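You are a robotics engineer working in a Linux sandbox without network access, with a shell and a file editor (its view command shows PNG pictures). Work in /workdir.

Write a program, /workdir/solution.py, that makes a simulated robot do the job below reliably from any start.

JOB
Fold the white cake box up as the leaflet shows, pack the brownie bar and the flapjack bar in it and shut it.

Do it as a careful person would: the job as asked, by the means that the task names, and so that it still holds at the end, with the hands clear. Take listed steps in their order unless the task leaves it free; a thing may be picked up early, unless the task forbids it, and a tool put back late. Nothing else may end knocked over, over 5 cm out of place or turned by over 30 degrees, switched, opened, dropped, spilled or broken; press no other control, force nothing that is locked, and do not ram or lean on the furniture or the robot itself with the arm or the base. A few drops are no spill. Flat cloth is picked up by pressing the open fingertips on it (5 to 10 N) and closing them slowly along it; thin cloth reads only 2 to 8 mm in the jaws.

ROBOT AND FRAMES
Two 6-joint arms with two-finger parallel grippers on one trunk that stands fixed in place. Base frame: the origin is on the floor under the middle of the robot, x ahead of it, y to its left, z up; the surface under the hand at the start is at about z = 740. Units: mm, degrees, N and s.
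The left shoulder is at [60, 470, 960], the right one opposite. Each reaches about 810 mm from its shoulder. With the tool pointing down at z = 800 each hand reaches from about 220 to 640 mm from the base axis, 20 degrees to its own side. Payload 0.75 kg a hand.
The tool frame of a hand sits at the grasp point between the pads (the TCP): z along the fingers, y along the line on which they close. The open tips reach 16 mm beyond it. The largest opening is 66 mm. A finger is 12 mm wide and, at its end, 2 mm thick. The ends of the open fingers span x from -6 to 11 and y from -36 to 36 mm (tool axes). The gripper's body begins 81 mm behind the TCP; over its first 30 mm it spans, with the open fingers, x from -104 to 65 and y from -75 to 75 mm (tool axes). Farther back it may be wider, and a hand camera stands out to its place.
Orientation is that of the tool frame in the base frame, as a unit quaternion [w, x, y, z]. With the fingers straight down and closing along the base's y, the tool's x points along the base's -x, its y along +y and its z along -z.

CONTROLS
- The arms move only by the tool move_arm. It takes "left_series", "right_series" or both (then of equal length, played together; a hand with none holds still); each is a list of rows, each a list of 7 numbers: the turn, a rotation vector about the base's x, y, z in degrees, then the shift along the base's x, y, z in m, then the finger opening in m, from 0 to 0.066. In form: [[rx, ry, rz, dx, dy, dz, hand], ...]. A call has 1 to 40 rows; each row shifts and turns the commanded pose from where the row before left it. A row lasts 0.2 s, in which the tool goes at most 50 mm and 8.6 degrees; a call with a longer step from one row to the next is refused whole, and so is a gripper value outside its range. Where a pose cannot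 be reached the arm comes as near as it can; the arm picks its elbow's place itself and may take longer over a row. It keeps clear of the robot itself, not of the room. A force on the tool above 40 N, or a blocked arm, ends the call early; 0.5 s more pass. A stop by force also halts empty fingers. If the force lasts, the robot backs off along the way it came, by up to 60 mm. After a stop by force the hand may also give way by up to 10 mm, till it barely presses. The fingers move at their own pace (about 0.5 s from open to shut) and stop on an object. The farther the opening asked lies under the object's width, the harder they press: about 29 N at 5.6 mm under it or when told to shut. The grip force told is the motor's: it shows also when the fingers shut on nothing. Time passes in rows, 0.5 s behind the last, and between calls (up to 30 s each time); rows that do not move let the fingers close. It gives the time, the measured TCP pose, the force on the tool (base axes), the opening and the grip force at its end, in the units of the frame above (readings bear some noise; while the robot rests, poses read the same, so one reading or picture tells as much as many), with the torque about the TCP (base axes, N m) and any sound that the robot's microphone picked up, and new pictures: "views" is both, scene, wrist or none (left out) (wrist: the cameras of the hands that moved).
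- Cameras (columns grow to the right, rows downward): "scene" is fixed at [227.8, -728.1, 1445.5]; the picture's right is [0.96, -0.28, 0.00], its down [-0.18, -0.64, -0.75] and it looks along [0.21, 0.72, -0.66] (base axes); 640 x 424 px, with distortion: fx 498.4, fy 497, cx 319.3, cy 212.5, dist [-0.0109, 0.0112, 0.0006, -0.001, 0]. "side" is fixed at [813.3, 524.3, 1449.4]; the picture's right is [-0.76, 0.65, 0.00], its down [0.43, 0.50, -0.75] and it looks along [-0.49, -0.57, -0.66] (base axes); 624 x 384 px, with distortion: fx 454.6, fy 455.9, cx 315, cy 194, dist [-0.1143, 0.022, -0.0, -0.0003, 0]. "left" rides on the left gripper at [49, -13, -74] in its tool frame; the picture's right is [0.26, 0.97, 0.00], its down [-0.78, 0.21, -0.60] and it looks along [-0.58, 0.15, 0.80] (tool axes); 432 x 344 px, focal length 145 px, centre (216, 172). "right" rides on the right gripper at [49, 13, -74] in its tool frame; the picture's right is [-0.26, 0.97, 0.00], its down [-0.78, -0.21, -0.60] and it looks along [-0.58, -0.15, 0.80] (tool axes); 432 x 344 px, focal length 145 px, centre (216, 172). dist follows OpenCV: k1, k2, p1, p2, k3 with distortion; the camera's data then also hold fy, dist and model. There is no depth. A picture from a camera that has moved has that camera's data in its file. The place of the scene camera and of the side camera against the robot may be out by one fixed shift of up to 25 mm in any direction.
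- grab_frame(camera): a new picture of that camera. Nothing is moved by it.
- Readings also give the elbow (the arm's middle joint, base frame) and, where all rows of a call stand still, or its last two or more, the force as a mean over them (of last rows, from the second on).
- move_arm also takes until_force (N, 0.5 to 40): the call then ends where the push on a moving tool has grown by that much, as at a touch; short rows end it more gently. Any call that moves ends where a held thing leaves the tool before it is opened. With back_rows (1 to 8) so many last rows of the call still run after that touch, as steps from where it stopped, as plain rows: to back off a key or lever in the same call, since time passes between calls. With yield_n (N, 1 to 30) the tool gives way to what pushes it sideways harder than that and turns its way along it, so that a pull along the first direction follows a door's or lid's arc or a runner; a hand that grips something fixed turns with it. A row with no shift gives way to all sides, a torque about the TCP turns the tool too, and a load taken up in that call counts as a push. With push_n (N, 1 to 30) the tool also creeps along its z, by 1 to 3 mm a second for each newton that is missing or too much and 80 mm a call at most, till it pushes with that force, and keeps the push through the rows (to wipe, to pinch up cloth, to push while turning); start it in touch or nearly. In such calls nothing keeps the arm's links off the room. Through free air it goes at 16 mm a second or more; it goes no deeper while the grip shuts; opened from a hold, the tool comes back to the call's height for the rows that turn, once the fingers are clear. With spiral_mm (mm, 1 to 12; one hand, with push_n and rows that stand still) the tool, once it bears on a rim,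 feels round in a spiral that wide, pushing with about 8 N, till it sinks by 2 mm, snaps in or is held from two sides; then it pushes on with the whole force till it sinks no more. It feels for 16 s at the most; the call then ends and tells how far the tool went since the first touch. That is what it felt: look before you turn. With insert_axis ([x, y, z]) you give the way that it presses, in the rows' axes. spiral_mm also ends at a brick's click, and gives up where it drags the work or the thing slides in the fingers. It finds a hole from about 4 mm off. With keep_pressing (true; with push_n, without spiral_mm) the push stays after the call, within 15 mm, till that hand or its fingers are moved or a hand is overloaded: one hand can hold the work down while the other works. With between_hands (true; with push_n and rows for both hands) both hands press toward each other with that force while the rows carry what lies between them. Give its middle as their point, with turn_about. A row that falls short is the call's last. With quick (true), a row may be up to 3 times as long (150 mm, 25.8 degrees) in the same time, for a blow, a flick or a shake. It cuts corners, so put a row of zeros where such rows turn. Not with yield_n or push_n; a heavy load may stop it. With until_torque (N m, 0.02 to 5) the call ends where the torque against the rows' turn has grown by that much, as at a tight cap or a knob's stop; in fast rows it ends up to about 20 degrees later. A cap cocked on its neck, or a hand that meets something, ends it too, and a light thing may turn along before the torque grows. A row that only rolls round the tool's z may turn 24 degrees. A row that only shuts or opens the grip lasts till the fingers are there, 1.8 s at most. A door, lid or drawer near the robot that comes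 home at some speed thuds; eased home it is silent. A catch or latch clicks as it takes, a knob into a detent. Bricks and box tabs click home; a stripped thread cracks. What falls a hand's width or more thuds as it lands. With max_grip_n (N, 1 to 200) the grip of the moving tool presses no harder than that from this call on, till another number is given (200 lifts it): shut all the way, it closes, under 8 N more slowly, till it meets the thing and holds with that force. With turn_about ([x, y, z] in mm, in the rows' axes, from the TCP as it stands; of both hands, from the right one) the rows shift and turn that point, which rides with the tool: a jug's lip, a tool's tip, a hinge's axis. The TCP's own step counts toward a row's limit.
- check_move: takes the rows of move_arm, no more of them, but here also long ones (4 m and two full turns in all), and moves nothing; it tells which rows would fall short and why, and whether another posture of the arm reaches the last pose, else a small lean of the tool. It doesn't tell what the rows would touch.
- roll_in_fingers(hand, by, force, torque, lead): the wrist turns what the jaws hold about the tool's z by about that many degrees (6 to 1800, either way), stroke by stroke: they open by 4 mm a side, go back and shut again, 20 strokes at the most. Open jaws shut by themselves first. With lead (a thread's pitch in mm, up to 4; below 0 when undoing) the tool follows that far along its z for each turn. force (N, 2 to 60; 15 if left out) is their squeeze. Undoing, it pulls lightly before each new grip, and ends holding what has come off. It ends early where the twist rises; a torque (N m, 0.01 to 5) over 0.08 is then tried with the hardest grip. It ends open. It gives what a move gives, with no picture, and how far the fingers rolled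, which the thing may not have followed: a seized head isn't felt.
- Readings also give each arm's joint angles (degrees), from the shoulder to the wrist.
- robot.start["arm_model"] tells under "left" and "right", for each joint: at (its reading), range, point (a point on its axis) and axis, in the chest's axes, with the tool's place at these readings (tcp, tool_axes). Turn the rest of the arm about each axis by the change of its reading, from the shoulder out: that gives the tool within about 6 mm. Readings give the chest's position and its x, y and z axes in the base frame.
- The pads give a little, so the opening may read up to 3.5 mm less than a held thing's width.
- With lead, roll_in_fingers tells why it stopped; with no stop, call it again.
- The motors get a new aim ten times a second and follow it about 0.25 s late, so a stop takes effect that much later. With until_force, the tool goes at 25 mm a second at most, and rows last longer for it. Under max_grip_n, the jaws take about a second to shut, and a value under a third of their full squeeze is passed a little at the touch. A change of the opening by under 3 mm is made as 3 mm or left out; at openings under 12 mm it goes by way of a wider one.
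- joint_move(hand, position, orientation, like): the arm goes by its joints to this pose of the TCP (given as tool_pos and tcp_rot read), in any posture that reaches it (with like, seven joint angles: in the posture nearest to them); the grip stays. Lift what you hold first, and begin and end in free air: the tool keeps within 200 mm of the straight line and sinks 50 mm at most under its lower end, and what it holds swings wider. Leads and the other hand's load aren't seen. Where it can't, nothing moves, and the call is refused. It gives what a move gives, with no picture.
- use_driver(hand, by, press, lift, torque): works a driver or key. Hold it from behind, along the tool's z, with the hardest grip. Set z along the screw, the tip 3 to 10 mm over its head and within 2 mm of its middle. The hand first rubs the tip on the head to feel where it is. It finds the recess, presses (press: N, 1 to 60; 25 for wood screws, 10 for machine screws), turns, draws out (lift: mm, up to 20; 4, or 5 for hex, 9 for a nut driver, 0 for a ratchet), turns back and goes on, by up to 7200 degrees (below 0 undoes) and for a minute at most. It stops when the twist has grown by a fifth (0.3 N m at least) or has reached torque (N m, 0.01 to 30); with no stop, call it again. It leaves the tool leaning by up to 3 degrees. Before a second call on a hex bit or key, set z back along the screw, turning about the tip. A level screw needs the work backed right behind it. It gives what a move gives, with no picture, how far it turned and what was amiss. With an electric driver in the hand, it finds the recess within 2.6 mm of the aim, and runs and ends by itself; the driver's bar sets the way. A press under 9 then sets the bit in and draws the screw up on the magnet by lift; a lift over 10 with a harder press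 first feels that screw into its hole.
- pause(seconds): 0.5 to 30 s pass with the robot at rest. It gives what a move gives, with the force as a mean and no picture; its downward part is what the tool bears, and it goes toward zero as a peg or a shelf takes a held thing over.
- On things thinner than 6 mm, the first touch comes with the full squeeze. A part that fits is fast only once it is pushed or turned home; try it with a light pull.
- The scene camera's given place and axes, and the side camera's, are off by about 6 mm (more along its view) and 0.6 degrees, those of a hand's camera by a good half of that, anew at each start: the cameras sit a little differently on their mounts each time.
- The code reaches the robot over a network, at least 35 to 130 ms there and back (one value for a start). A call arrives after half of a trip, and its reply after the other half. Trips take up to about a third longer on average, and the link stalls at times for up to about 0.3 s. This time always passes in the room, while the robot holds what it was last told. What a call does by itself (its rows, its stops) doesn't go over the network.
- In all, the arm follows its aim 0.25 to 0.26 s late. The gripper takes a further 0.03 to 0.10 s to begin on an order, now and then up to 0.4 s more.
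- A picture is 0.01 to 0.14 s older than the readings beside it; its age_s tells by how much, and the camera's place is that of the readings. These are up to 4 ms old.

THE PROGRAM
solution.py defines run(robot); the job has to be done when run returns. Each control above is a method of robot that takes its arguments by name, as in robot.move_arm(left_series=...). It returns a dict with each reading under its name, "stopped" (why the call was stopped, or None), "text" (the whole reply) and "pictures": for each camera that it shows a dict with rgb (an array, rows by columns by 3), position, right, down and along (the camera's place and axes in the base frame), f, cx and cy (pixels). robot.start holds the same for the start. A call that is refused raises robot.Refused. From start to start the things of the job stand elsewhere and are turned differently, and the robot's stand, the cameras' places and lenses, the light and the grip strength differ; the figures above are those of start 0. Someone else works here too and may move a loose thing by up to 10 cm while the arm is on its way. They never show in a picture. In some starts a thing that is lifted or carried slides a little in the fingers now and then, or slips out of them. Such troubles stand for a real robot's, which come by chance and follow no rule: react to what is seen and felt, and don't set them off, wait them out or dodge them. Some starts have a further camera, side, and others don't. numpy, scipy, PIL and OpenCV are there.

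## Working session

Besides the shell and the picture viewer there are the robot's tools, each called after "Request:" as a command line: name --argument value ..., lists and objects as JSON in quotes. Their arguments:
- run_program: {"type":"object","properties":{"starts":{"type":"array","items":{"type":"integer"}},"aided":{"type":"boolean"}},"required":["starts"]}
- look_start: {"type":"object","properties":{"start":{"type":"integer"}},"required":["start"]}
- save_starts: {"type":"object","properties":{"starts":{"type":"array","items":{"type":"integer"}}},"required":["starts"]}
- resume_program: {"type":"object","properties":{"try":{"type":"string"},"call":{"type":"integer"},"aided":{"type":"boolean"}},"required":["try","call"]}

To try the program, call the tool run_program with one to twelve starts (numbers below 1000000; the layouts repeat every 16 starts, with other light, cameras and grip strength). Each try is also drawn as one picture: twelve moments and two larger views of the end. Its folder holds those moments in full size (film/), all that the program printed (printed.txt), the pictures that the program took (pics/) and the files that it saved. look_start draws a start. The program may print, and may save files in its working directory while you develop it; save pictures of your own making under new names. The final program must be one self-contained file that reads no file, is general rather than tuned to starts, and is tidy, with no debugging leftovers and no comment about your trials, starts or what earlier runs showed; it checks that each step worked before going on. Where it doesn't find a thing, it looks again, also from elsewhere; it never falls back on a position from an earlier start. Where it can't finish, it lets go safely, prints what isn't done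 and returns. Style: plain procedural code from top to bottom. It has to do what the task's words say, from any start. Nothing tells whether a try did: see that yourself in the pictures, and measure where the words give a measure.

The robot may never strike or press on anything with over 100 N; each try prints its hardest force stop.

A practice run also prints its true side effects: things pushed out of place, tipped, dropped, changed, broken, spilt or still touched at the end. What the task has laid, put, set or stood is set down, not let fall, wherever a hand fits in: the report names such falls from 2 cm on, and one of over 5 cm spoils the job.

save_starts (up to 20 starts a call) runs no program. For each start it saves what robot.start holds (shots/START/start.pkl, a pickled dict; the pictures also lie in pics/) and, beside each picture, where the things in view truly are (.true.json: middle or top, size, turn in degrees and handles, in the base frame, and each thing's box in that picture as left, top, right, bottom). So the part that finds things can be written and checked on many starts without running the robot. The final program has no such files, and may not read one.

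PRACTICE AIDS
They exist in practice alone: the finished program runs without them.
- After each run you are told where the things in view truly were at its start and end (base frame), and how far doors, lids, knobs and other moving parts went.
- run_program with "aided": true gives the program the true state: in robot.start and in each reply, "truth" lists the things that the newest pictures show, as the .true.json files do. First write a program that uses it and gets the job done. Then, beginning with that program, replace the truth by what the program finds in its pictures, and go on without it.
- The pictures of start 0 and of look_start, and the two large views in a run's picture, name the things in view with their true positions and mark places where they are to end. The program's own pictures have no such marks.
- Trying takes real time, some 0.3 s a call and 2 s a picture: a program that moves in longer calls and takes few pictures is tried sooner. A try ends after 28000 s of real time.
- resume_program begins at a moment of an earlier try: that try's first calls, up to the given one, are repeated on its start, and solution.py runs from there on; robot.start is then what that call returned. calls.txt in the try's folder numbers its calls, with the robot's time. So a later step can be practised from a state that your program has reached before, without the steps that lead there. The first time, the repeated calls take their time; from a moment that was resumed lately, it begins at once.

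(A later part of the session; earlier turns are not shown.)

```bash
cd /workdir; cat src/4fold.py
```

```text
# ---------------------------------------------------------------- flaps

# For each flap: the point of its crease at which it is lifted, and its length from there.
FLAPS = {("side", -1): ((-81.5, -55), 53.5), ("side", 1): ((81.5, -55), 53.5), "inner": ((0, 146.3), 52.5),
         ("wing", -1): ((-77.1, -245), 45.3), ("wing", 1): ((77.1, -245), 45.3), "flap": ((0, -303), 44.9)}


def hold(hand, along, lean=0.65):
    """Keep the card down with the shut fingertips, at this place on its middle line."""
    if state[hand]["push"].any() and np.linalg.norm(tip_of(hand) - to_base(state["box"], (0, along, 0))) < 20:
        return
    z, y = ((0.1, -lean, -1), -ALONG_X) if hand == "left" else ((0, lean, -1), ALONG_X)
    let_go(hand)
    travel(hand, at((0, along, 16), z, y))
    locate_box()
    move(**{hand: at((0, along, 16), z, y)})
    settle(hand, within=2, tries=1)
    move(**{hand: at((0, along, 2), z, y)}, step=4, free=False)
    to_spare = 33 - bear(hand, 12 * DOWN)
    bear(hand, min(20, 12 + to_spare) * DOWN)


def lift_flap(name):
    """Pin the card beside a crease with one fingertip, take the flat flap's edge on the other pad, and tip the hand."""
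    (hinge, length), outward, shift = FLAPS[name], PANELS[name][1], np.zeros(3)
    hand, pin, angle = ("left", 4.5, 36) if name == "inner" else ("right", 6.0, 38 if name == "flap" else 40)
    y, wide = ALONG_Y if outward[1] else -ALONG_X, length + pin + 5
    # The tilt that puts the outer tip on the table, a little more for the lid's flaps.
    level = state["levels"].get(name, 2.9 if PANELS[name][0] == "lid" else 2.6)
    firm = 23 + 8 * outward[0]      # the joints' friction adds to the press at a near flap and takes from it at a far one
    light = min(20, firm)

    def fingers(tipped, height, opening, press=0.0, width=None):
        z = DOWN + np.tan(np.radians(tipped - level)) * outward
        p, R, _ = at([*hinge, height] - pin * outward, z, y, width or opening, -np.sign(outward @ y))
        return p + shift, R, opening, press * DOWN

    def pinch(tipped, press):
        return fingers(tipped, 2, length + pin - 14, press, length + pin * np.cos(np.radians(tipped)))

    def outer_tip():
        return from_base(state["box"], tip_of(hand)) @ outward + state[hand]["width"] / 2

    if hand == "right":
        rest("left")
    travel(hand, fingers(0, 25, wide), 70)
    locate_box()
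    move(**{hand: fingers(0, 14, wide)})
    for _ in range(4):
        settle(hand)
        move(**{hand: [fingers(0, 2, wide), fingers(0, 2, wide, light)]}, step=4, free=False)
        off = (miss_of(hand) + shift) * [1, 1, 0]
        if abs(off @ place_of(state["box"])[1] @ outward) < 2:
            break
        shift -= 0.8 * off
        move(**{hand: [fingers(0, 3, wide), fingers(0, 14, wide)]}, step=4, free=False)
    else:
        return False
    landed = outer_tip()
    move(**{hand: [pinch(0, firm)] * 5}, free=False, max_grip_n=6 if outward[0] < 0 else 9)
    stuck = landed - outer_tip() < 2.5      # the outer tip bears on the table too hard to slide
    tipping = [pinch(a, light) for a in (*np.linspace(0.3, 3, 9), 4, 5.5)]
    tipping += [pinch(a, firm) for a in np.linspace(7, angle, 10)]
    squeeze = move(**{hand: tipping}, free=False)[hand + "_grip_force"]
    move(**{hand: [fingers(angle, 3, wide - 4, 4), fingers(angle, 10, wide)]}, step=8, free=False, max_grip_n=200)
    move(**{hand: fingers(angle / 2, 70, 66)}, step=15)
    state["folds"][name] = 17 if squeeze > 3 else 5
    if squeeze > 3 or locate_box(name) > 10:
        return True
    state["levels"][name] = np.clip(level + (-0.5 if stuck else 0.7), 1.5, 4.5)
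    return False


def pad_by(hinge, outward, y, opening=66, tilt=5.0):
    """Waypoints for the pad of an open hand beside a flap: by distance outward from its hinge, height and push."""
    def pad(distance, height, push=(0, 0)):
        z = DOWN - np.tan(np.radians(tilt)) * outward
        pose = at([*hinge, height] + distance * outward, z, y, opening, np.sign(outward @ y))
        return *pose, place_of(state["box"])[1] @ (push[0] * outward - push[1] * DOWN)

    return pad


def fold_over(pad, length, angle, push):
    """Catch the lifted edge of a flap on the right pad, lead it over to an angle and let the crease set there."""
    def over(a, force):
        c, s = np.cos(np.radians(a)), np.sin(np.radians(a))
        return pad((length - 9) * c + 1.5 * s, 1.5 + (length - 9) * s - 1.5 * c, (-force * s, force * c))

    travel("right", pad(length + 8, 14), 75)
    move(right=[pad(length + 8, 1), pad(length - 2, 1)], step=8, free=False)
    arc = [over(a, max(0, a - 70) / 18) for a in (10, 25, 45, 70, 90, 105, 125, 140) if a < angle - 8]
    move(right=arc + [over(angle - 8, push)], step=5, free=False)
    dwell(2)
    move(right=over(angle, push), step=2, free=False)
    dwell()
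    move(right=[over(angle - 20, 0), over(angle - 55, 0), pad(35, length + 15)], step=10)


def fold_flap(name):
    """Bend a side or a lid wing so far that it springs back to square.

    The lid's flap is bent less: its spring against the front wall is what keeps the lid shut."""
    (hinge, length), outward = FLAPS[name], PANELS[name][1]
    enough = 55 if name == "flap" else 80
    if locate_box(name) < enough:
        if state["folds"][name] < 12 and state["attempt"] and not lift_flap(name):
            return False
        if name == "flap":
            hold("left", -185, 0.55)
            fold_over(pad_by(hinge, outward, ALONG_Y, 25, 35), length, 115, 3)
        elif name[0] == "wing":
            hold("left", -185, 0.55)
            fold_over(pad_by((hinge[0], -268), outward, ALONG_X), length, 155, 7)
        else:
            hold("left", 35)
            fold_over(pad_by(hinge, outward, ALONG_X), length, 158, 7)
            state["folds"].update({("ear", name[1], end): -32 for end in (-1, 1)})
        locate_box(name)
    return state["folds"][name] >= enough


# ---------------------------------------------------------------- ears

def fold_ear(side, end):
    """Sweep an ear round with the inner finger, well past square, while the outer finger backs the side wall.

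    A back ear is bent a little farther: if it stood out, the back wall would wedge under it."""
    def fingers(inner, outer, along, height, lean=0.8):
        z = (-0.012 * max(0, inner - 105) * (side < 0), -lean * end, -1)
        return at((side * (inner + outer) / 2, end * (83.2 + along), height), z, -end * ALONG_X, outer - inner)

    def sweep(a, outer=0, lean=0.8):
        across, along = 45 * np.sin(np.radians(a)), 45 * np.cos(np.radians(a))
        inner = 82.7 - across + 1.5 * np.sign(along)
        return fingers(inner, max(inner, outer), along + 7, 13 + across * (0.12 if a <= 90 else 0.08), lean)

    hand, name = "left" if end > 0 else "right", ("ear", side, end)
    hold(*(("right", -25) if end > 0 else ("left", 100)))
    travel(hand, fingers(130, 130, 95, 45), 90)
    locate_box()
    move(**{hand: [fingers(130, 130, 72, 15), fingers(130, 130, 46, 13)]}, step=10)
    to_square = [sweep(-10), sweep(10), sweep(30, 70), sweep(50, 90), sweep(70, 94), sweep(88, 93, 0.55)]
    beyond = [sweep(105, 88, 0.3)] + [sweep(a, 85, 0.3) for a in (120, 135, 149 if end > 0 else 157)]
    move(**{hand: to_square}, step=8, free=False)
    try:
        move(**{hand: beyond}, step=6, free=False)
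    except Slipped:     # the jaws had only nipped the card in passing
        move(**{hand: beyond[-1]}, step=6, free=False)
    dwell()
    move(**{hand: [fingers(inner, 85, -30, 15, 0.3) for inner in (47, 38, 29, 20, 17, 17)]}, free=False)
    reply = move(**{hand: [fingers(22, 88, -33, 25, 0.3), fingers(24, 90, -30, 75, 0.3)]}, step=15, views="wrist")
    state["folds"][name] = read_ear(views_in(reply)[0], name)
    return state["folds"][name] >= 65


# ---------------------------------------------------------------- the front wall

def jaws(lower, upper, push=(0, 0)):
    """Waypoint of the left hand with its two fingertips at these (Y, Z) in the middle of the box."""
    across = np.subtract(lower, upper)
    pose = at((0, *np.add(lower, upper) / 2), (0, across[1], -across[0]), (0, *across), np.linalg.norm(across))
    return *pose, place_of(state["box"])[1] @ [0, *push]


def raise_front():
    """Get a finger under the inner wall's lifted edge and lead the front wall up against the ears."""
    if locate_box("front") < 20:
        hold("right", -25)
        if state["attempt"] and not lift_flap("inner"):
            return False
        pad = pad_by((0, 86.7), ALONG_Y, ALONG_Y, 52, 45)
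        travel("left", pad(125, 35), 70)
        move(left=pad(122, 6), step=10, free=False)
        move(left=[pad(103, 4), pad(99, 14)], step=6, free=False)
        arc = ((93, 25), (90, 40), (88, 55), (88, 70), (88, 85), (88, 95))
        move(left=[pad(r * np.cos(np.radians(a)), r * np.sin(np.radians(a))) for r, a in arc], step=10, free=False)
        dwell(3)
        move(left=[pad(40, 85), pad(90, 90), pad(125, 90)], step=15)
        locate_box("front")
    return state["folds"]["front"] >= 20


def roll_front():
    """Stand the front wall up with one finger, roll its top and the inner wall over the ears with the other, and lock it."""
    def rising(angle, opening):
        angle, tilt = np.radians([angle, 48])
        upper = np.array([86.7 + 94 * np.cos(angle), 1.5 + 94 * np.sin(angle)])
        return jaws(upper + opening * np.array([np.cos(tilt), -np.sin(tilt)]), upper)

    if state["attempt"]:
        locate_box("front", "top", "inner")
        state["rolled"] |= state["folds"]["top"] + state["folds"]["inner"] > 70
    hold("right", -25)
    if state["rolled"]:     # the wall now leans out with its top hooked over, so the lower finger keeps low and close to it
        travel("left", jaws((160, 32), (133, 90)), 80)
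        path = [(108, 32, 83, 90), (87, 40, 64, 92), (86, 40, 54, 72), (87, 36, 46, 56), (88, 26, 46, 36),
                (88, 18, 50, 22), (89, 14, 56, 13), (94, 17, 61, 11)]
    else:
        travel("left", jaws((205.1, 69.9), (205, 70)), 70)
        move(left=jaws((185.1, 54.9), (185, 55)), step=15)
        move(left=[rising(35, 0.1), rising(55, 15), rising(70, 35), rising(85, 55)], step=10, free=False)
        path = [(110, 55, 68, 95), (98, 46, 52, 85), (95, 38, 42, 70), (94, 30, 38, 52), (93, 22, 43, 32),
                (99, 16, 49, 20), (105, 11, 55, 12), (103.2, 17.9, 58.8, 10.1)]
    for tips in path:
        move(left=jaws(tips[:2], tips[2:]), step=6, degrees=4, free=False)
    state["folds"].update(front=90, top=90, inner=90)
    state["rolled"] = True
    bear("right", 6 * DOWN)
    seat_tabs()
    rest(*HANDS)
    return locate_box("front", "top", "inner") > 78 and (state["clicks"] >= 2 or state["attempt"] >= 2)


def seat_tabs():
    """Pinch the inner wall against the front wall and draw it down till its tabs click into the floor.

    If they are too tight for that, the right hand presses on the wall's top meanwhile.  At last that top is levelled."""
    def astride(y, height, tilt=0, opening=0, x=0):
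        return at((x, y, height), (0, np.tan(np.radians(tilt)), -1), ALONG_Y, opening)

    def stroke(x):
        move(left=[(*astride(83, 12, x=x), 20 * DOWN), (*astride(83, 5, x=x), 24 * DOWN)], step=2, free=False)
        bear("left", np.zeros(3))

    def helping(x, y, height, press=0.0):
        z = (0.8, 0.35, -1)
        return *at((x, y, height), z, np.cross(ALONG_Y, z)), press * DOWN

    def rim(height, press=0.0):
        return *at((0, 82, height), DOWN, ALONG_X), press * DOWN

    for _ in range(6):
        grip("left", 0)
        move(left=astride(82, 15, -2), degrees=2, free=False)
        if state["left"]["width"] < 11:
            break
        grip("left", 45)
        move(left=astride(81, 14, 10, 45), free=False)
    if not 5 < state["left"]["width"] < 11:
        raise Failed("the inner wall doesn't lie against the front wall")
    grip("left", 0, 12)
    stroke(0)
    if state["clicks"] < 2:
        grip("left", 16)
        move(left=astride(83, 25, 0, 16, 40), step=8, free=False)
        grip("left", 0, 12)
        let_go("right")
        travel("right", helping(-120, -10, 110))
        move(right=helping(-62, 80, 70), step=15)
        settle("right", within=1.5)
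        move(right=[helping(-62, 80, 57), helping(-62, 80, 55, 22)], step=4, free=False)
        stroke(40)
        move(right=[helping(-62, 80, 57), helping(-64, 80, 72)], step=4, free=False)
        move(right=helping(-120, -10, 110), step=15)
    grip("left", 45)
    move(left=raised(state["left"]["goal"], 80), step=15)
    if state["clicks"] >= 2:
        move(left=[rim(80), rim(66)], step=15)
        move(left=[rim(57), rim(55, 20)], step=4, free=False)
        move(left=[rim(57), rim(68)], step=4, free=False)


# ---------------------------------------------------------------- sliding the half-folded box

def on_front(height, opening=0.0, tipped=0.0):
    """Waypoint of the left fingers astride the front wall, with the box tipped over its front edge."""
    R = turn([-np.radians(tipped), 0, 0])
    return at([0, 88.2, 0] + R @ [0, -4.8, height], R @ DOWN, ALONG_Y, opening)


def take_front(height, force):
    """Grip the rolled front wall with the left hand."""
    travel("left", on_front(75, 40), 90)
    locate_box()
    move(left=on_front(75, 40))
    settle("left", within=2)
    move(left=on_front(height, 40), step=10)
    if not 5 < grip("left", 0, force) < 13:
        raise Failed("the front wall isn't between the fingers")


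def shift_box(place):
    """Take the box by its rolled front wall and slide it to a place."""
    take_front(30, 15)
    state["box"] = place.copy()
    move(left=on_front(30), step=10, degrees=3)
    settle("left", within=2)
    grip("left", 40)
    move(left=on_front(90, 40), step=15)


def draw_box(place):
    """Slide the box to a place with a hand that holds it down."""
    hand, along = ("right", -25) if "front" in state["folds"] else ("left", 100)
    hold(hand, along)
    shift, (p, R) = np.array([*(place - state["box"])[:2], 0]), state[hand]["goal"]
    shift, force = shift + 6 * unit(shift), 8 * unit(shift) + 20 * DOWN     # the card trails the command
    move(**{hand: [(p, R, None, force), (p + shift, R, None, force), (p + shift, R, None, 20 * DOWN)]}, step=10, free=False)
    state["box"] = state["box"] + [*(tip_of(hand) - p - R @ TIP)[:2], 0]


def place_box(slack):
    """Bring the box to the place for the present part of the work, unless it lies there or its lid is already over."""
    place, degrees = state[state["part"]], 4 + slack / 2 if state["part"] == "lid" else 90
    if not lies_at(place, 14 + slack, degrees):
        rest(*HANDS)
        if state["part"] != "lid":
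            draw_box(place)
        elif "back" not in state["folds"] or locate_box("back", "lid") < 60:
            shift_box(place)
        rest(*HANDS)
        locate_box()
    return lies_at(place, 14 + slack, degrees)


def move_on(part):
    """Go over to the next part of the work, with the bars out of its way."""
    clear_bars()
    state["part"] = part
    return place_box(2 * state["attempt"])


# ---------------------------------------------------------------- the back wall and the lid

FROM_BEHIND = (0, 1, -1)    # the right fingers' direction when they work on the lid's outside


def on_panel(name, point, **folds):
    """Where a point of the flat blank lies in the box frame with some creases at other angles."""
    origin, axes = folded(BASE, {**state["folds"], **folds})[name]
    return origin + axes @ point - [0, 0, TABLE]


def raise_back():
    """Lead the back wall up to square by the lid's flap, then lay the lid out again for its wings to be folded."""
    def fingers(back, lid, opening, finger):
        point = on_panel("flap", (0, -325, 1.5 + 2.5 * finger), back=back, lid=lid)
        return at(np.maximum(point, [0, -400, 1 + 0.7 * opening * (finger > 0)]), FROM_BEHIND, ALONG_Y, opening, finger)

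    def below(y, height):
        return at((0, y, height), FROM_BEHIND, ALONG_Y, 40, -1)

    if state["attempt"] and locate_box("flap") < 10 and not lift_flap("flap"):
        return False
    hold("left", 0)
    travel("right", below(-360, 25), 75)
    move(right=[below(-358, 5), below(-336, 3)], step=8, free=False)
    for back in (4, 10, 20, 30, 40, 50, 60, 70, 80, 90):
        move(right=fingers(back, min(20 + state["attempt"], 0.7 * back), 40, -1), step=12, free=False)
    risen = locate_box("back", "lid") > 70
    way_down = [fingers(70, 12, 40, -1), fingers(55, 8, 40, -1)] + [fingers(a, 0, 40, 1) for a in (45, 35, 25, 15)]
    move(right=way_down, step=25, free=False)
    move(right=[fingers(8, 0, 16, 1), fingers(0, 0, 16, 1)], step=10, free=False)
    state["folds"].update(back=1, lid=0)
    dwell()
    hold("left", -185, 0.55)
    move(right=[below(-330, 2), below(-365, 4), below(-375, 50)], step=15, free=False)
    return risen


def behind_lid(back, lid, along=70.0):
    """Waypoint of the shut right fingertips on the outside of the lid."""
    return at(on_panel("lid", (0, -139.7 - along, -2), back=back, lid=lid), FROM_BEHIND, -ALONG_X)


def stand_lid():
    """Tip the box forward to get a finger under its lid, and set the back wall's crease so that the lid stays up."""
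    rest(*HANDS)
    if locate_box("back", "lid") < 28:
        travel("right", at((0, -345, 15), FROM_BEHIND, -ALONG_X), 100)
        settle("right", within=2)
        take_front(25, 20)
        move(left=[on_front(25, 0, a) for a in (5, 10, 15, 20)], degrees=3, free=False)
        move(right=at((0, -275, 8), FROM_BEHIND, -ALONG_X), step=12, free=False)
        move(left=[on_front(25, 0, a) for a in (15, 10, 5, 0)], degrees=3, free=False)
        for arc in ((15, 25, 35, 45), (55, 65, 75, 85, 92)):
            move(right=[behind_lid(a, min(20, 0.5 * a), 135) for a in arc], step=15, free=False)
        dwell()
        move(right=[behind_lid(a, 8, 135) for a in (75, 60, 45, 30, 20)], step=20, free=False)
        grip("left", 40)
        move(left=on_front(90, 40), right=drawn_back("right"), step=15)
        rest(*HANDS)
        locate_box("back", "lid")
    return state["folds"]["back"] >= 28


def lies_in_box(pose):
    return np.abs(from_base(state["box"], to_base(pose, BAR_OUTLINE))[:, :2]).max() < 88


def pack(name, along):
    """Lay a bar across the box's floor at this place."""
    views = views_in(rest(*HANDS, views="both"))
    locate_box()
    pose = find_bar(name, views)
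    if not lies_in_box(pose):
        spot = np.array([*to_base(state["box"], (0, along, 0))[:2], state["box"][2] + 90])
        carry_bar(name, pose, [spot], CARD, 72)
    score, pose = search_bar(overlook(state["box"]), name, state["box"], CARD)
    return score > 0.4 and lies_in_box(pose)


def lead_lid():
    """With the left fingers on the rim, push the back wall up and the lid over till its flap nears the front wall."""
    def rim(y, height, press=0.0):
        return *at((0, y, height), (0.1, -1, -1), -ALONG_X), press * DOWN

    travel("left", rim(84, 70), 110)
    locate_box()
    move(left=rim(84, 70))
    settle("left", within=2)
    move(left=[rim(84, 58), rim(84, 56, 12)], step=4, free=False)
    travel("right", behind_lid(20, 0, 120), 120)
    move(right=behind_lid(20, 0))
    settle("right", within=2)
    move(right=[behind_lid(a, min(20, 0.3 * a)) for a in (35, 45, 55, 65, 75, 85, 91)], step=20, free=False)
    for arc in ((30, 36), (42, 48), (55, 62)):
        move(right=[behind_lid(91, a) for a in arc], step=8, free=False)
    move(left=[rim(84, 58), rim(90, 62), rim(150, 90), rim(150, 150)], step=12, free=False)


def tuck_flap():
    """With the right fingers behind the box, pinch the flap in over the lid's corner and press the lid home."""
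    def corner(lid, flap, gap=0.0):
        return jaws(on_panel("flap", (0, -334, -gap), back=89, lid=lid, flap=flap)[1:],
                    on_panel("lid", (0, -278, -gap), back=89, lid=lid)[1:])

    def behind(y, height):
        return at((0, y, height), FROM_BEHIND, -ALONG_X)

    p, R, opening, _ = corner(69, 70, 8)
    move(left=swing("left", (p - 25 * R[:, 2], R, opening)), right=behind_lid(91, 65), step=20)
    settle("left", within=1.5)
    move(left=corner(69, 70), step=5, free=False)
    move(right=[behind_lid(91, 55), behind(-104, 72), behind(-102, 36), behind(-91, 36)], step=10, free=False)
    for lid, flap in ((69, 82), (69, 93), (69, 104), (69, 116), (73, 116), (77, 116)):
        move(left=corner(lid, flap), step=3, degrees=3, free=False)
    down = [jaws((82, 62), (46, 84)), jaws((83, 61), (48, 72)), jaws((82.5, 59), (50, 59))]
    move(left=down, step=3, degrees=3, free=False)
    move(left=jaws((82.5, 55), (50, 55), (0, -12)), step=3, free=False)
    dwell()
    move(left=[jaws((82.5, 58), (50, 58)), jaws((82.5, 100), (50, 100))], right=[behind(-105, 40), behind(-130, 80)],
         step=8, free=False)


def is_shut():
    rest(*HANDS)
    return locate_box("back", "lid") + state["folds"]["lid"] > 172


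def shut():
    if not is_shut():
        lead_lid()
        tuck_flap()
        state["folds"].update(back=88, lid=92, flap=87)
        dwell(5)
        return is_shut()
    return True
```

```bash
cd /workdir; cat src/3bars.py src/5run.py
```

```text
# ---------------------------------------------------------------- poses and looks

DOWN, ALONG_X, ALONG_Y = np.array([0, 0, -1.0]), np.array([1.0, 0, 0]), np.array([0, 1.0, 0])
BARS = ("brownie", "flapjack")
# Fingertips, finger direction and closing direction of the right hand's calibration poses.
SURVEY = [((330, -180, 90), (0.2, 0.8, -1), (0, 1, 0)), ((420, -220, 130), (-0.5, 0.7, -1), (1, 0, 0)),
          ((400, -80, 100), (0, 0, -1), (1, 0, 0)), ((330, 20, 90), (0.4, -0.2, -1), (1, 1, 0)),
          ((370, -160, 100), (-0.5, -0.5, -1), (-1, 0, 0)), ((420, -80, 160), (-0.5, 0.7, -1), (-1, -1, 0)),
          ((380, 20, 160), (0.6, 0.4, -1), (-1, -1, 0)), ((350, -190, 160), (0.6, -0.6, -1), (-1, -1, 0)),
          ((330, -280, 230), (0, 0.15, -1), (0, 1, 0))]
# For each part of the work: the place of the box at which the arms reach best, the span of y in which they still
# reach, and the points of the box frame that need bare table under them (the card's corners, the hands' low parts).
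FRONT_END = [(135, 144), (79, 202), (0, 215)]
LID_END = [(-135, -144), (-122, -279), (122, -279), (-61, -348), (61, -348)]
WORK = {"sides": ((390, -100), (-140, -70), FRONT_END + LID_END + [(170, -55), (175, -222), (165, -305)]),
        "front": ((390, -10), (-30, 20), FRONT_END + LID_END + [(175, 222)]),
        "lid": ((390, 100), (75, 120), LID_END + [(-55, 70), (55, 70), (160, -268), (0, -480)])}


def at(tip, z, y, opening=0.0, finger=0, on=None):
    """A waypoint with the fingertips (or the one on this side of the jaws) at a point of the box frame."""
    origin, axes = place_of(state["box"] if on is None else on)
    R = axes @ frame(z, np.asarray(y, float))
    return origin + axes @ tip - R @ (TIP + [0, finger * opening / 2, 0]), R, opening


def mirrored(hand, tip, z, y):
    """A pose given for the right hand, as it is for this hand."""
    flip = np.array([1, 1 if hand == "right" else -1, 1])
    return flip * tip, flip * z, flip * y * flip[1]


def drawn_back(hand):
    """Waypoints that draw the fingers back the way they point."""
    p, R = state[hand]["goal"]
    return [(p + [0, 0, 8], R, None), (p + [0, 0, 30] - 60 * R[:, 2], R, None)]


def let_go(hand):
    """If the fingertips press on something, take the push off them and draw them back."""
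    if state[hand]["push"].any():
        bear(hand, np.zeros(3))
        move(**{hand: drawn_back(hand)}, step=12)


def rest(*hands, **options):
    """Take hands up and aside, where their cameras overlook the table."""
    ways = {}
    for hand in hands:
        let_go(hand)
        up = raised(state[hand]["goal"], 130)
        ways[hand] = [up] + swing(hand, at(*mirrored(hand, (340, -340, 175), (0, 0.85, -1), ALONG_Y), 66, on=BASE), up)
    return move(**ways, step=35, degrees=8, **options)


def look():
    return [view for camera in ("scene", *HANDS)
            for view in views_in(take_readings(state["robot"].grab_frame(camera=camera)))]


def calibrate(poses):
    """Find the flat blank, the errors of the arms and cameras from pictures of it, and the bare table round it."""
    overview, views = views_in(rest(*HANDS, views="both")), []
    for hand in HANDS:
        for pose in poses:
            way = swing(hand, at(*mirrored(hand, *pose), 66, on=(0, -30, 0)))
            views += views_in(move(**{hand: way}, step=35, degrees=8, views="wrist"))
        overview += views_in(rest(hand, views="wrist"))
    state["box"] = search_blank(overview + views)[1]
    fit_box(overview, (20, 14, 9, 5), calibrate=True)
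    agreeing = fit_box(overview + views, (20, 14, 9, 5, 3, 3), calibrate=True)
    for hand in HANDS:
        state[hand]["goal"] = true_pose(state[hand], state[hand]["q"])
    bars = [search_bar(overview, name) for name in BARS]
    map_table(overview + views, [to_base(state["box"], corners) for _, _, corners in PANELS.values()]
              + [to_base(pose, BAR_OUTLINE) for score, pose in bars if score > 0.3])
    return np.sum(agreeing < 25) <= len(agreeing) // 5


def choose_places():
    """Settle where the box is to lie for each part of the work."""
    for part, (best, (low, high), points) in WORK.items():
        places = np.array(list(itertools.product(range(best[0], best[0] + 16, 5), range(low, high + 1, 5))))
        lacking = np.maximum(10 - room_at(places[:, None] + np.array(points)), 0)
        state[part] = np.array([*places[np.argmin((lacking ** 2).sum(1) + 0.1 * ((places - best) ** 2).sum(1))], 0.0])
    return True


def locate_box(*creases):
    """Look where the box lies and how a chain of creases stands; returns the first one's angle."""
    views = look()
    if creases:
        read_creases(views, creases)
    fit_box(views, (14, 8, 4, 3), creases)
    # The right camera sees a raised lid from below, where it takes on the table's colour.
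    card, table = cover_of(views[:2] if "back" in state["folds"] else views, [state["box"]])
    if table / (card + table + 0.02) > 0.11 + 0.02 * state["attempt"]:
        raise Failed("the box isn't where it was")
    return state["folds"][creases[0]] if creases else None


def find_box_again():
    """Search for the box round its last place, and keep the pose that more of its edges agree with."""
    views, fits = look(), []
    for state["box"] in (state["box"], search_box(views)):
        fits.append((fit_box(views, (14, 8, 4, 3)).sum(), *state["box"]))
    state["box"] = np.array(max(fits)[1:])


def lies_at(pose, within, degrees):
    return np.all(np.abs(state["box"] - pose) < [within, within, degrees])


# ---------------------------------------------------------------- the bars

BAR_GRIP = 3.5      # N, well under what dents cake


def overlook(point):
    """A picture from the left hand, as nearly over this point as it reaches with ease."""
    shoulder = state["left"]["point"][1][:2]
    tip = shoulder + (point[:2] - shoulder) * min(0.95, 560 / np.linalg.norm(point[:2] - shoulder))
    return views_in(travel("left", at((*tip, 130), (0.1, -0.15, -1), ALONG_Y, 66, on=BASE), 130, views="wrist"))


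def find_bar(name, views):
    """Pose of a bar, from these pictures if they show it clearly, or else from over the likely places."""
    score, pose = search_bar(views, name)
    for point in (pose, state["box"], (350, 300), (550, 250), (500, 0)):
        if score > 0.55:
            break
        score, pose = max((score, pose), search_bar(overlook(np.array(point)), name), key=lambda match: match[0])
    if score < 0.4:
        raise Failed("the %s bar isn't seen" % name)
    return pose


def over_bar(pose, height, lean, opening=66):
    """Waypoint of a hand across a bar, with a lean across and along it."""
    return at((0, 0, height), (lean[0], -lean[1], -1), ALONG_X, opening, on=pose)


def plan_carry(pose, goals):
    """The hand, the way round and the lean with which a bar and one of the goals are reached."""
    for hand, across, along in itertools.product(HANDS, (0, 0.12, -0.12), (0, 0.3, 0.55, 0.85)):
        def rolls(places):
            found = [(place, [posture(hand, over_bar(place, height, (across, along))) for height in (5, 75)])
                     for place in places]
            return [(abs(q[0][5] - 0.5), place) for place, q in found if all(a is not None and a[2] > 0.4 for a in q)]

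        ends = [rolls([place + [0, 0, half] for place in places for half in (0, 180)]) for places in ([pose], goals)]
        if all(ends):
            return (hand, *(min(end, key=lambda option: option[0])[1] for end in ends), (across, along))
    return None


def holds_bar(hand):
    return 34 < state[hand]["width"] < 50


def set_down(hand, goal, lean, height, floor):
    """Carry the bar in the fingers to a pose at this height, and lower it onto what lies there."""
    up = raised(state[hand]["goal"], height)
    move(**{hand: [up] + [raised(step, height) for step in swing(hand, over_bar(goal, height, lean, 0), up)]}, step=20)
    settle(hand, within=2)
    if not holds_bar(hand):
        raise Failed("a bar slipped out of the fingers")
    move(**{hand: over_bar(goal, 4 + floor, lean, 0)}, step=6, free=False)


def carry_bar(name, pose, goals, floor=0.0, height=15.0):
    """Pick a bar up lightly and set it down at a goal.

    One that is out of reach is only drawn nearer, and nothing is done if it isn't found under the hand."""
    for _ in range(4):
        plan = plan_carry(pose, goals)
        if plan is None:
            fetch_bar(pose)
            return
        hand, pose, goal, lean = plan
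        hover = over_bar(pose, 36, lean)
        if np.linalg.norm(hover[0] - state[hand]["goal"][0]) > 40:
            rest(HANDS[hand == "left"])
            travel(hand, hover, 90)
        score, seen = search_bar(views_in(move(**{hand: swing(hand, hover)}, views="wrist")), name, pose)
        if score < 0.4:
            return
        seen[2] = pose[2] + (seen[2] - pose[2] + 90) % 180 - 90
        shift, pose = np.abs(seen - pose), seen
        if shift.max() < 8:
            break
    else:
        return
    move(**{hand: over_bar(pose, 28, lean)})
    settle(hand, within=2)
    move(**{hand: over_bar(pose, 5, lean)}, step=8)
    grip(hand, 0, BAR_GRIP)
    if holds_bar(hand):
        try:
            set_down(hand, goal, lean, height, floor)
        except Failed:
            if holds_bar(hand):
                set_down(hand, pose, lean, height, 0)
            raise
    grip(hand, 55 if floor else 66)
    move(**{hand: raised(state[hand]["goal"], 80)}, step=12)


def fetch_bar(pose):
    """Draw a bar that is too far off to be gripped toward the left arm, with the fingertips lightly on its near end."""
    shoulder = np.array([*state["left"]["point"][1][:2], TABLE])
    spot = min((to_base(pose, (0, end, 0)) - shoulder for end in (-37, 37)), key=np.linalg.norm)
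    away, far = unit(spot), np.linalg.norm(spot)

    def fingers(distance, height, press=0.0):
        z = DOWN + np.interp(distance, (560, 680, 720, 745), (0.3, 0.7, 1.0, 1.3)) * away
        return *at((*(shoulder + distance * away)[:2], height), z, np.cross(away, DOWN), on=BASE), press * DOWN

    rest("right")
    travel("left", fingers(far, 45), 110)
    move(left=fingers(far, 28))
    settle("left", within=2)
    pull = [fingers(far - way, BAR[2], min(4.0, 2.0 + 0.5 * state["attempt"])) for way in range(0, 91, 15)]
    move(left=[fingers(far, BAR[2])] + pull + [fingers(far - 90, 45)], step=5, free=False)


def hindrance(poses, other, margin):
    """For each pose of a bar, how far it reaches into the work's room, toward the other bar or off the bare table."""
    corners = np.array([to_base(pose, BAR_OUTLINE) for pose in poses])
    depth = 0
    for box, across, ahead in ((state["box"], 160, 225), (state["front"], 190, 285)):
        local = from_base(box, corners)
        depth = np.maximum(depth, np.minimum(across - np.abs(local[..., 0]), ahead - local[..., 1]).max(1) + margin)
    if not margin:
        return depth
    crowding = np.maximum(115 - np.linalg.norm(poses[:, :2] - other[:2], axis=1), 0)
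    return depth + 3 * crowding + 3 * np.maximum(15 - room_at(corners).min(1), 0)


def clear_bars():
    """Put the bars that lie where the box is worked on aside, and bring far ones within reach."""
    spots = np.array(list(itertools.product(range(280, 641, 15), range(60, 401, 15), (90, 60, 120, 30, 150))), float)
    spots = spots[np.abs(np.linalg.norm(spots[:, :2] - state["left"]["point"][1][:2], axis=1) - 450) < 170]
    for _ in range(6):
        views = views_in(rest(*HANDS, views="both"))
        bars = {name: find_bar(name, views) for name in BARS}
        for name, other in (BARS, BARS[::-1]):
            costs = hindrance(spots, bars[other], 12)
            best = np.argsort(costs + np.linalg.norm((spots - [450, 320, 90]) * [0.03, 0.03, 0.02], axis=1))[:3]
            if hindrance([bars[name]], bars[other], 0)[0] > costs[best].max() or not plan_carry(bars[name], spots[best]):
                carry_bar(name, bars[name], spots[best])
                break
        else:
            break
    rest(*HANDS)


# ---------------------------------------------------------------- sliding the flat blank

def slide(goal, spots):
    """Press the shut fingers on spots of the card and slide it to a pose."""
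    leans = {"left": (0.1, -0.45, -1), "right": (0, 0.1, -1)}

    def fingers(pose, height, force=(0, 0, 0)):
        return {hand: (*at((*to_base(pose, (*spot, 0))[:2], height), leans[hand], ALONG_Y, on=BASE), force)
                for hand, spot in spots.items()}

    start = state["box"].copy()
    for hand, pose in fingers(start, 30).items():
        travel(hand, pose)
    locate_box()
    start = state["box"].copy()
    move(**fingers(start, 12), step=8)
    move(**fingers(start, 2), step=5, free=False)
    # A short way is lost in the joints' give, so it is made longer by a detour.
    middle = (start + goal) / 2 + [0, 25 * (np.linalg.norm((goal - start)[:2]) < 40), 0]
    path = [fingers(start, 2, 14 * DOWN)]
    for a, b in ((start, middle), (middle, goal)):
        count = int(np.abs((b - a) / [12, 12, 3]).max()) + 2
        path += [fingers(pose, 2, 6 * unit([*(b - a)[:2], 0]) + 14 * DOWN) for pose in np.linspace(a, b, count)[1:]]
    move(**{hand: [poses[hand] for poses in path + [fingers(goal, 3), fingers(goal, 12)]] for hand in spots}, free=False)
    state["box"] = goal.copy()
    move(**fingers(goal, 70), step=15)


def bring_blank():
    """Slide the flat blank to its first work place, with the bars out of its way."""
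    clear_bars()
    locate_box()
    if not lies_at(state["sides"], 10, 3):
        box = state["box"]
        spots = [(0, y) for y in range(165, -286, -15) if to_base(box, (0, y, 0))[0] > min(285, box[0] - 1)]
        way, shoulder = np.linspace(box, state["sides"], 21), state["left"]["point"][1]
        beyond = np.array([np.linalg.norm((to_base(pose, (*spots[0], 0)) - shoulder)[:2]) - 645 for pose in way])
        if beyond[0] > 0:
            slide(box + [*unit((state["sides"] - box)[:2]) * (beyond[0] + 30), 0], {"right": (0, 0)})
        else:
            slide(way[beyond <= 0][-1], {"left": spots[0], "right": spots[-1]})
        rest(*HANDS)
        locate_box()
    return lies_at(state["sides"], 10 + state["attempt"], 3 + 0.4 * state["attempt"])


# ---------------------------------------------------------------- the job

ATTEMPTS = 9
# Each part of the job with its steps; a step looks first, acts, and returns whether it has worked.
JOB = [("finding the flat box", [(calibrate, SURVEY[::2]), (choose_places,)]),
       ("sliding it to where both hands reach it", [(bring_blank,), (calibrate, SURVEY), (move_on, "sides")]),
       ("raising its sides", [(step, ("side", side)) for step in (lift_flap, fold_flap) for side in (-1, 1)]),
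       ("folding its ears in", [(fold_ear, 1, -1), (fold_ear, -1, -1), (move_on, "front"),
                                (fold_ear, 1, 1), (fold_ear, -1, 1)]),
       ("raising its front wall", [(lift_flap, "inner"), (lift_flap, "inner"), (raise_front,)]),
       ("locking its inner wall", [(roll_front,)]),
       ("raising its back wall", [(move_on, "lid"), (lift_flap, ("wing", -1)), (lift_flap, ("wing", 1)),
                                  (lift_flap, "flap"), (raise_back,)]),
       ("folding the lid's wings and flap", [(fold_flap, ("wing", -1)), (fold_flap, ("wing", 1)), (fold_flap, "flap"),
                                             (stand_lid,)]),
       ("packing the brownie bar", [(pack, "brownie", 22)]),
       ("packing the flapjack bar", [(pack, "flapjack", -40)]),
       ("shutting the box", [(shut,)])]


def back_off():
    """Let go of whatever the fingers touch, and take both hands out of the way."""
    for _ in range(3):
        try:
            low = [hand for hand in HANDS if tip_of(hand)[2] < TABLE + 200]
            for hand in low:
                bear(hand, np.zeros(3))
                grip(hand, min(66, state[hand]["width"] + 15) if state[hand]["width"] > 2 else 0)
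            if low:
                move(**{hand: drawn_back(hand) for hand in low}, step=12)
            rest(*HANDS)
            return
        except (Failed, state["robot"].Refused) as trouble:
            print("Backing off:", trouble)


def carry_out(step, *arguments):
    """Repeat a step till it has worked; back off whenever it is cut short, and put the box back if it was pushed away."""
    state["firmness"] = 1.0
    for state["attempt"] in range(ATTEMPTS):
        try:
            if state["part"]:
                place_box(12)
            if step(*arguments):
                return True
        except (Failed, state["robot"].Refused) as trouble:
            print("Cut short:", trouble)
            back_off()
            if "sides" in state:
                find_box_again()
    return False


def run(robot):
    set_up(robot)
    for index, (_, steps) in enumerate(JOB):
        if not all(carry_out(*step) for step in steps):
            back_off()
            print("Not done: " + ", ".join(part for part, _ in JOB[index:]) + ".")
            return
    print("The box is folded, packed and shut.")
```

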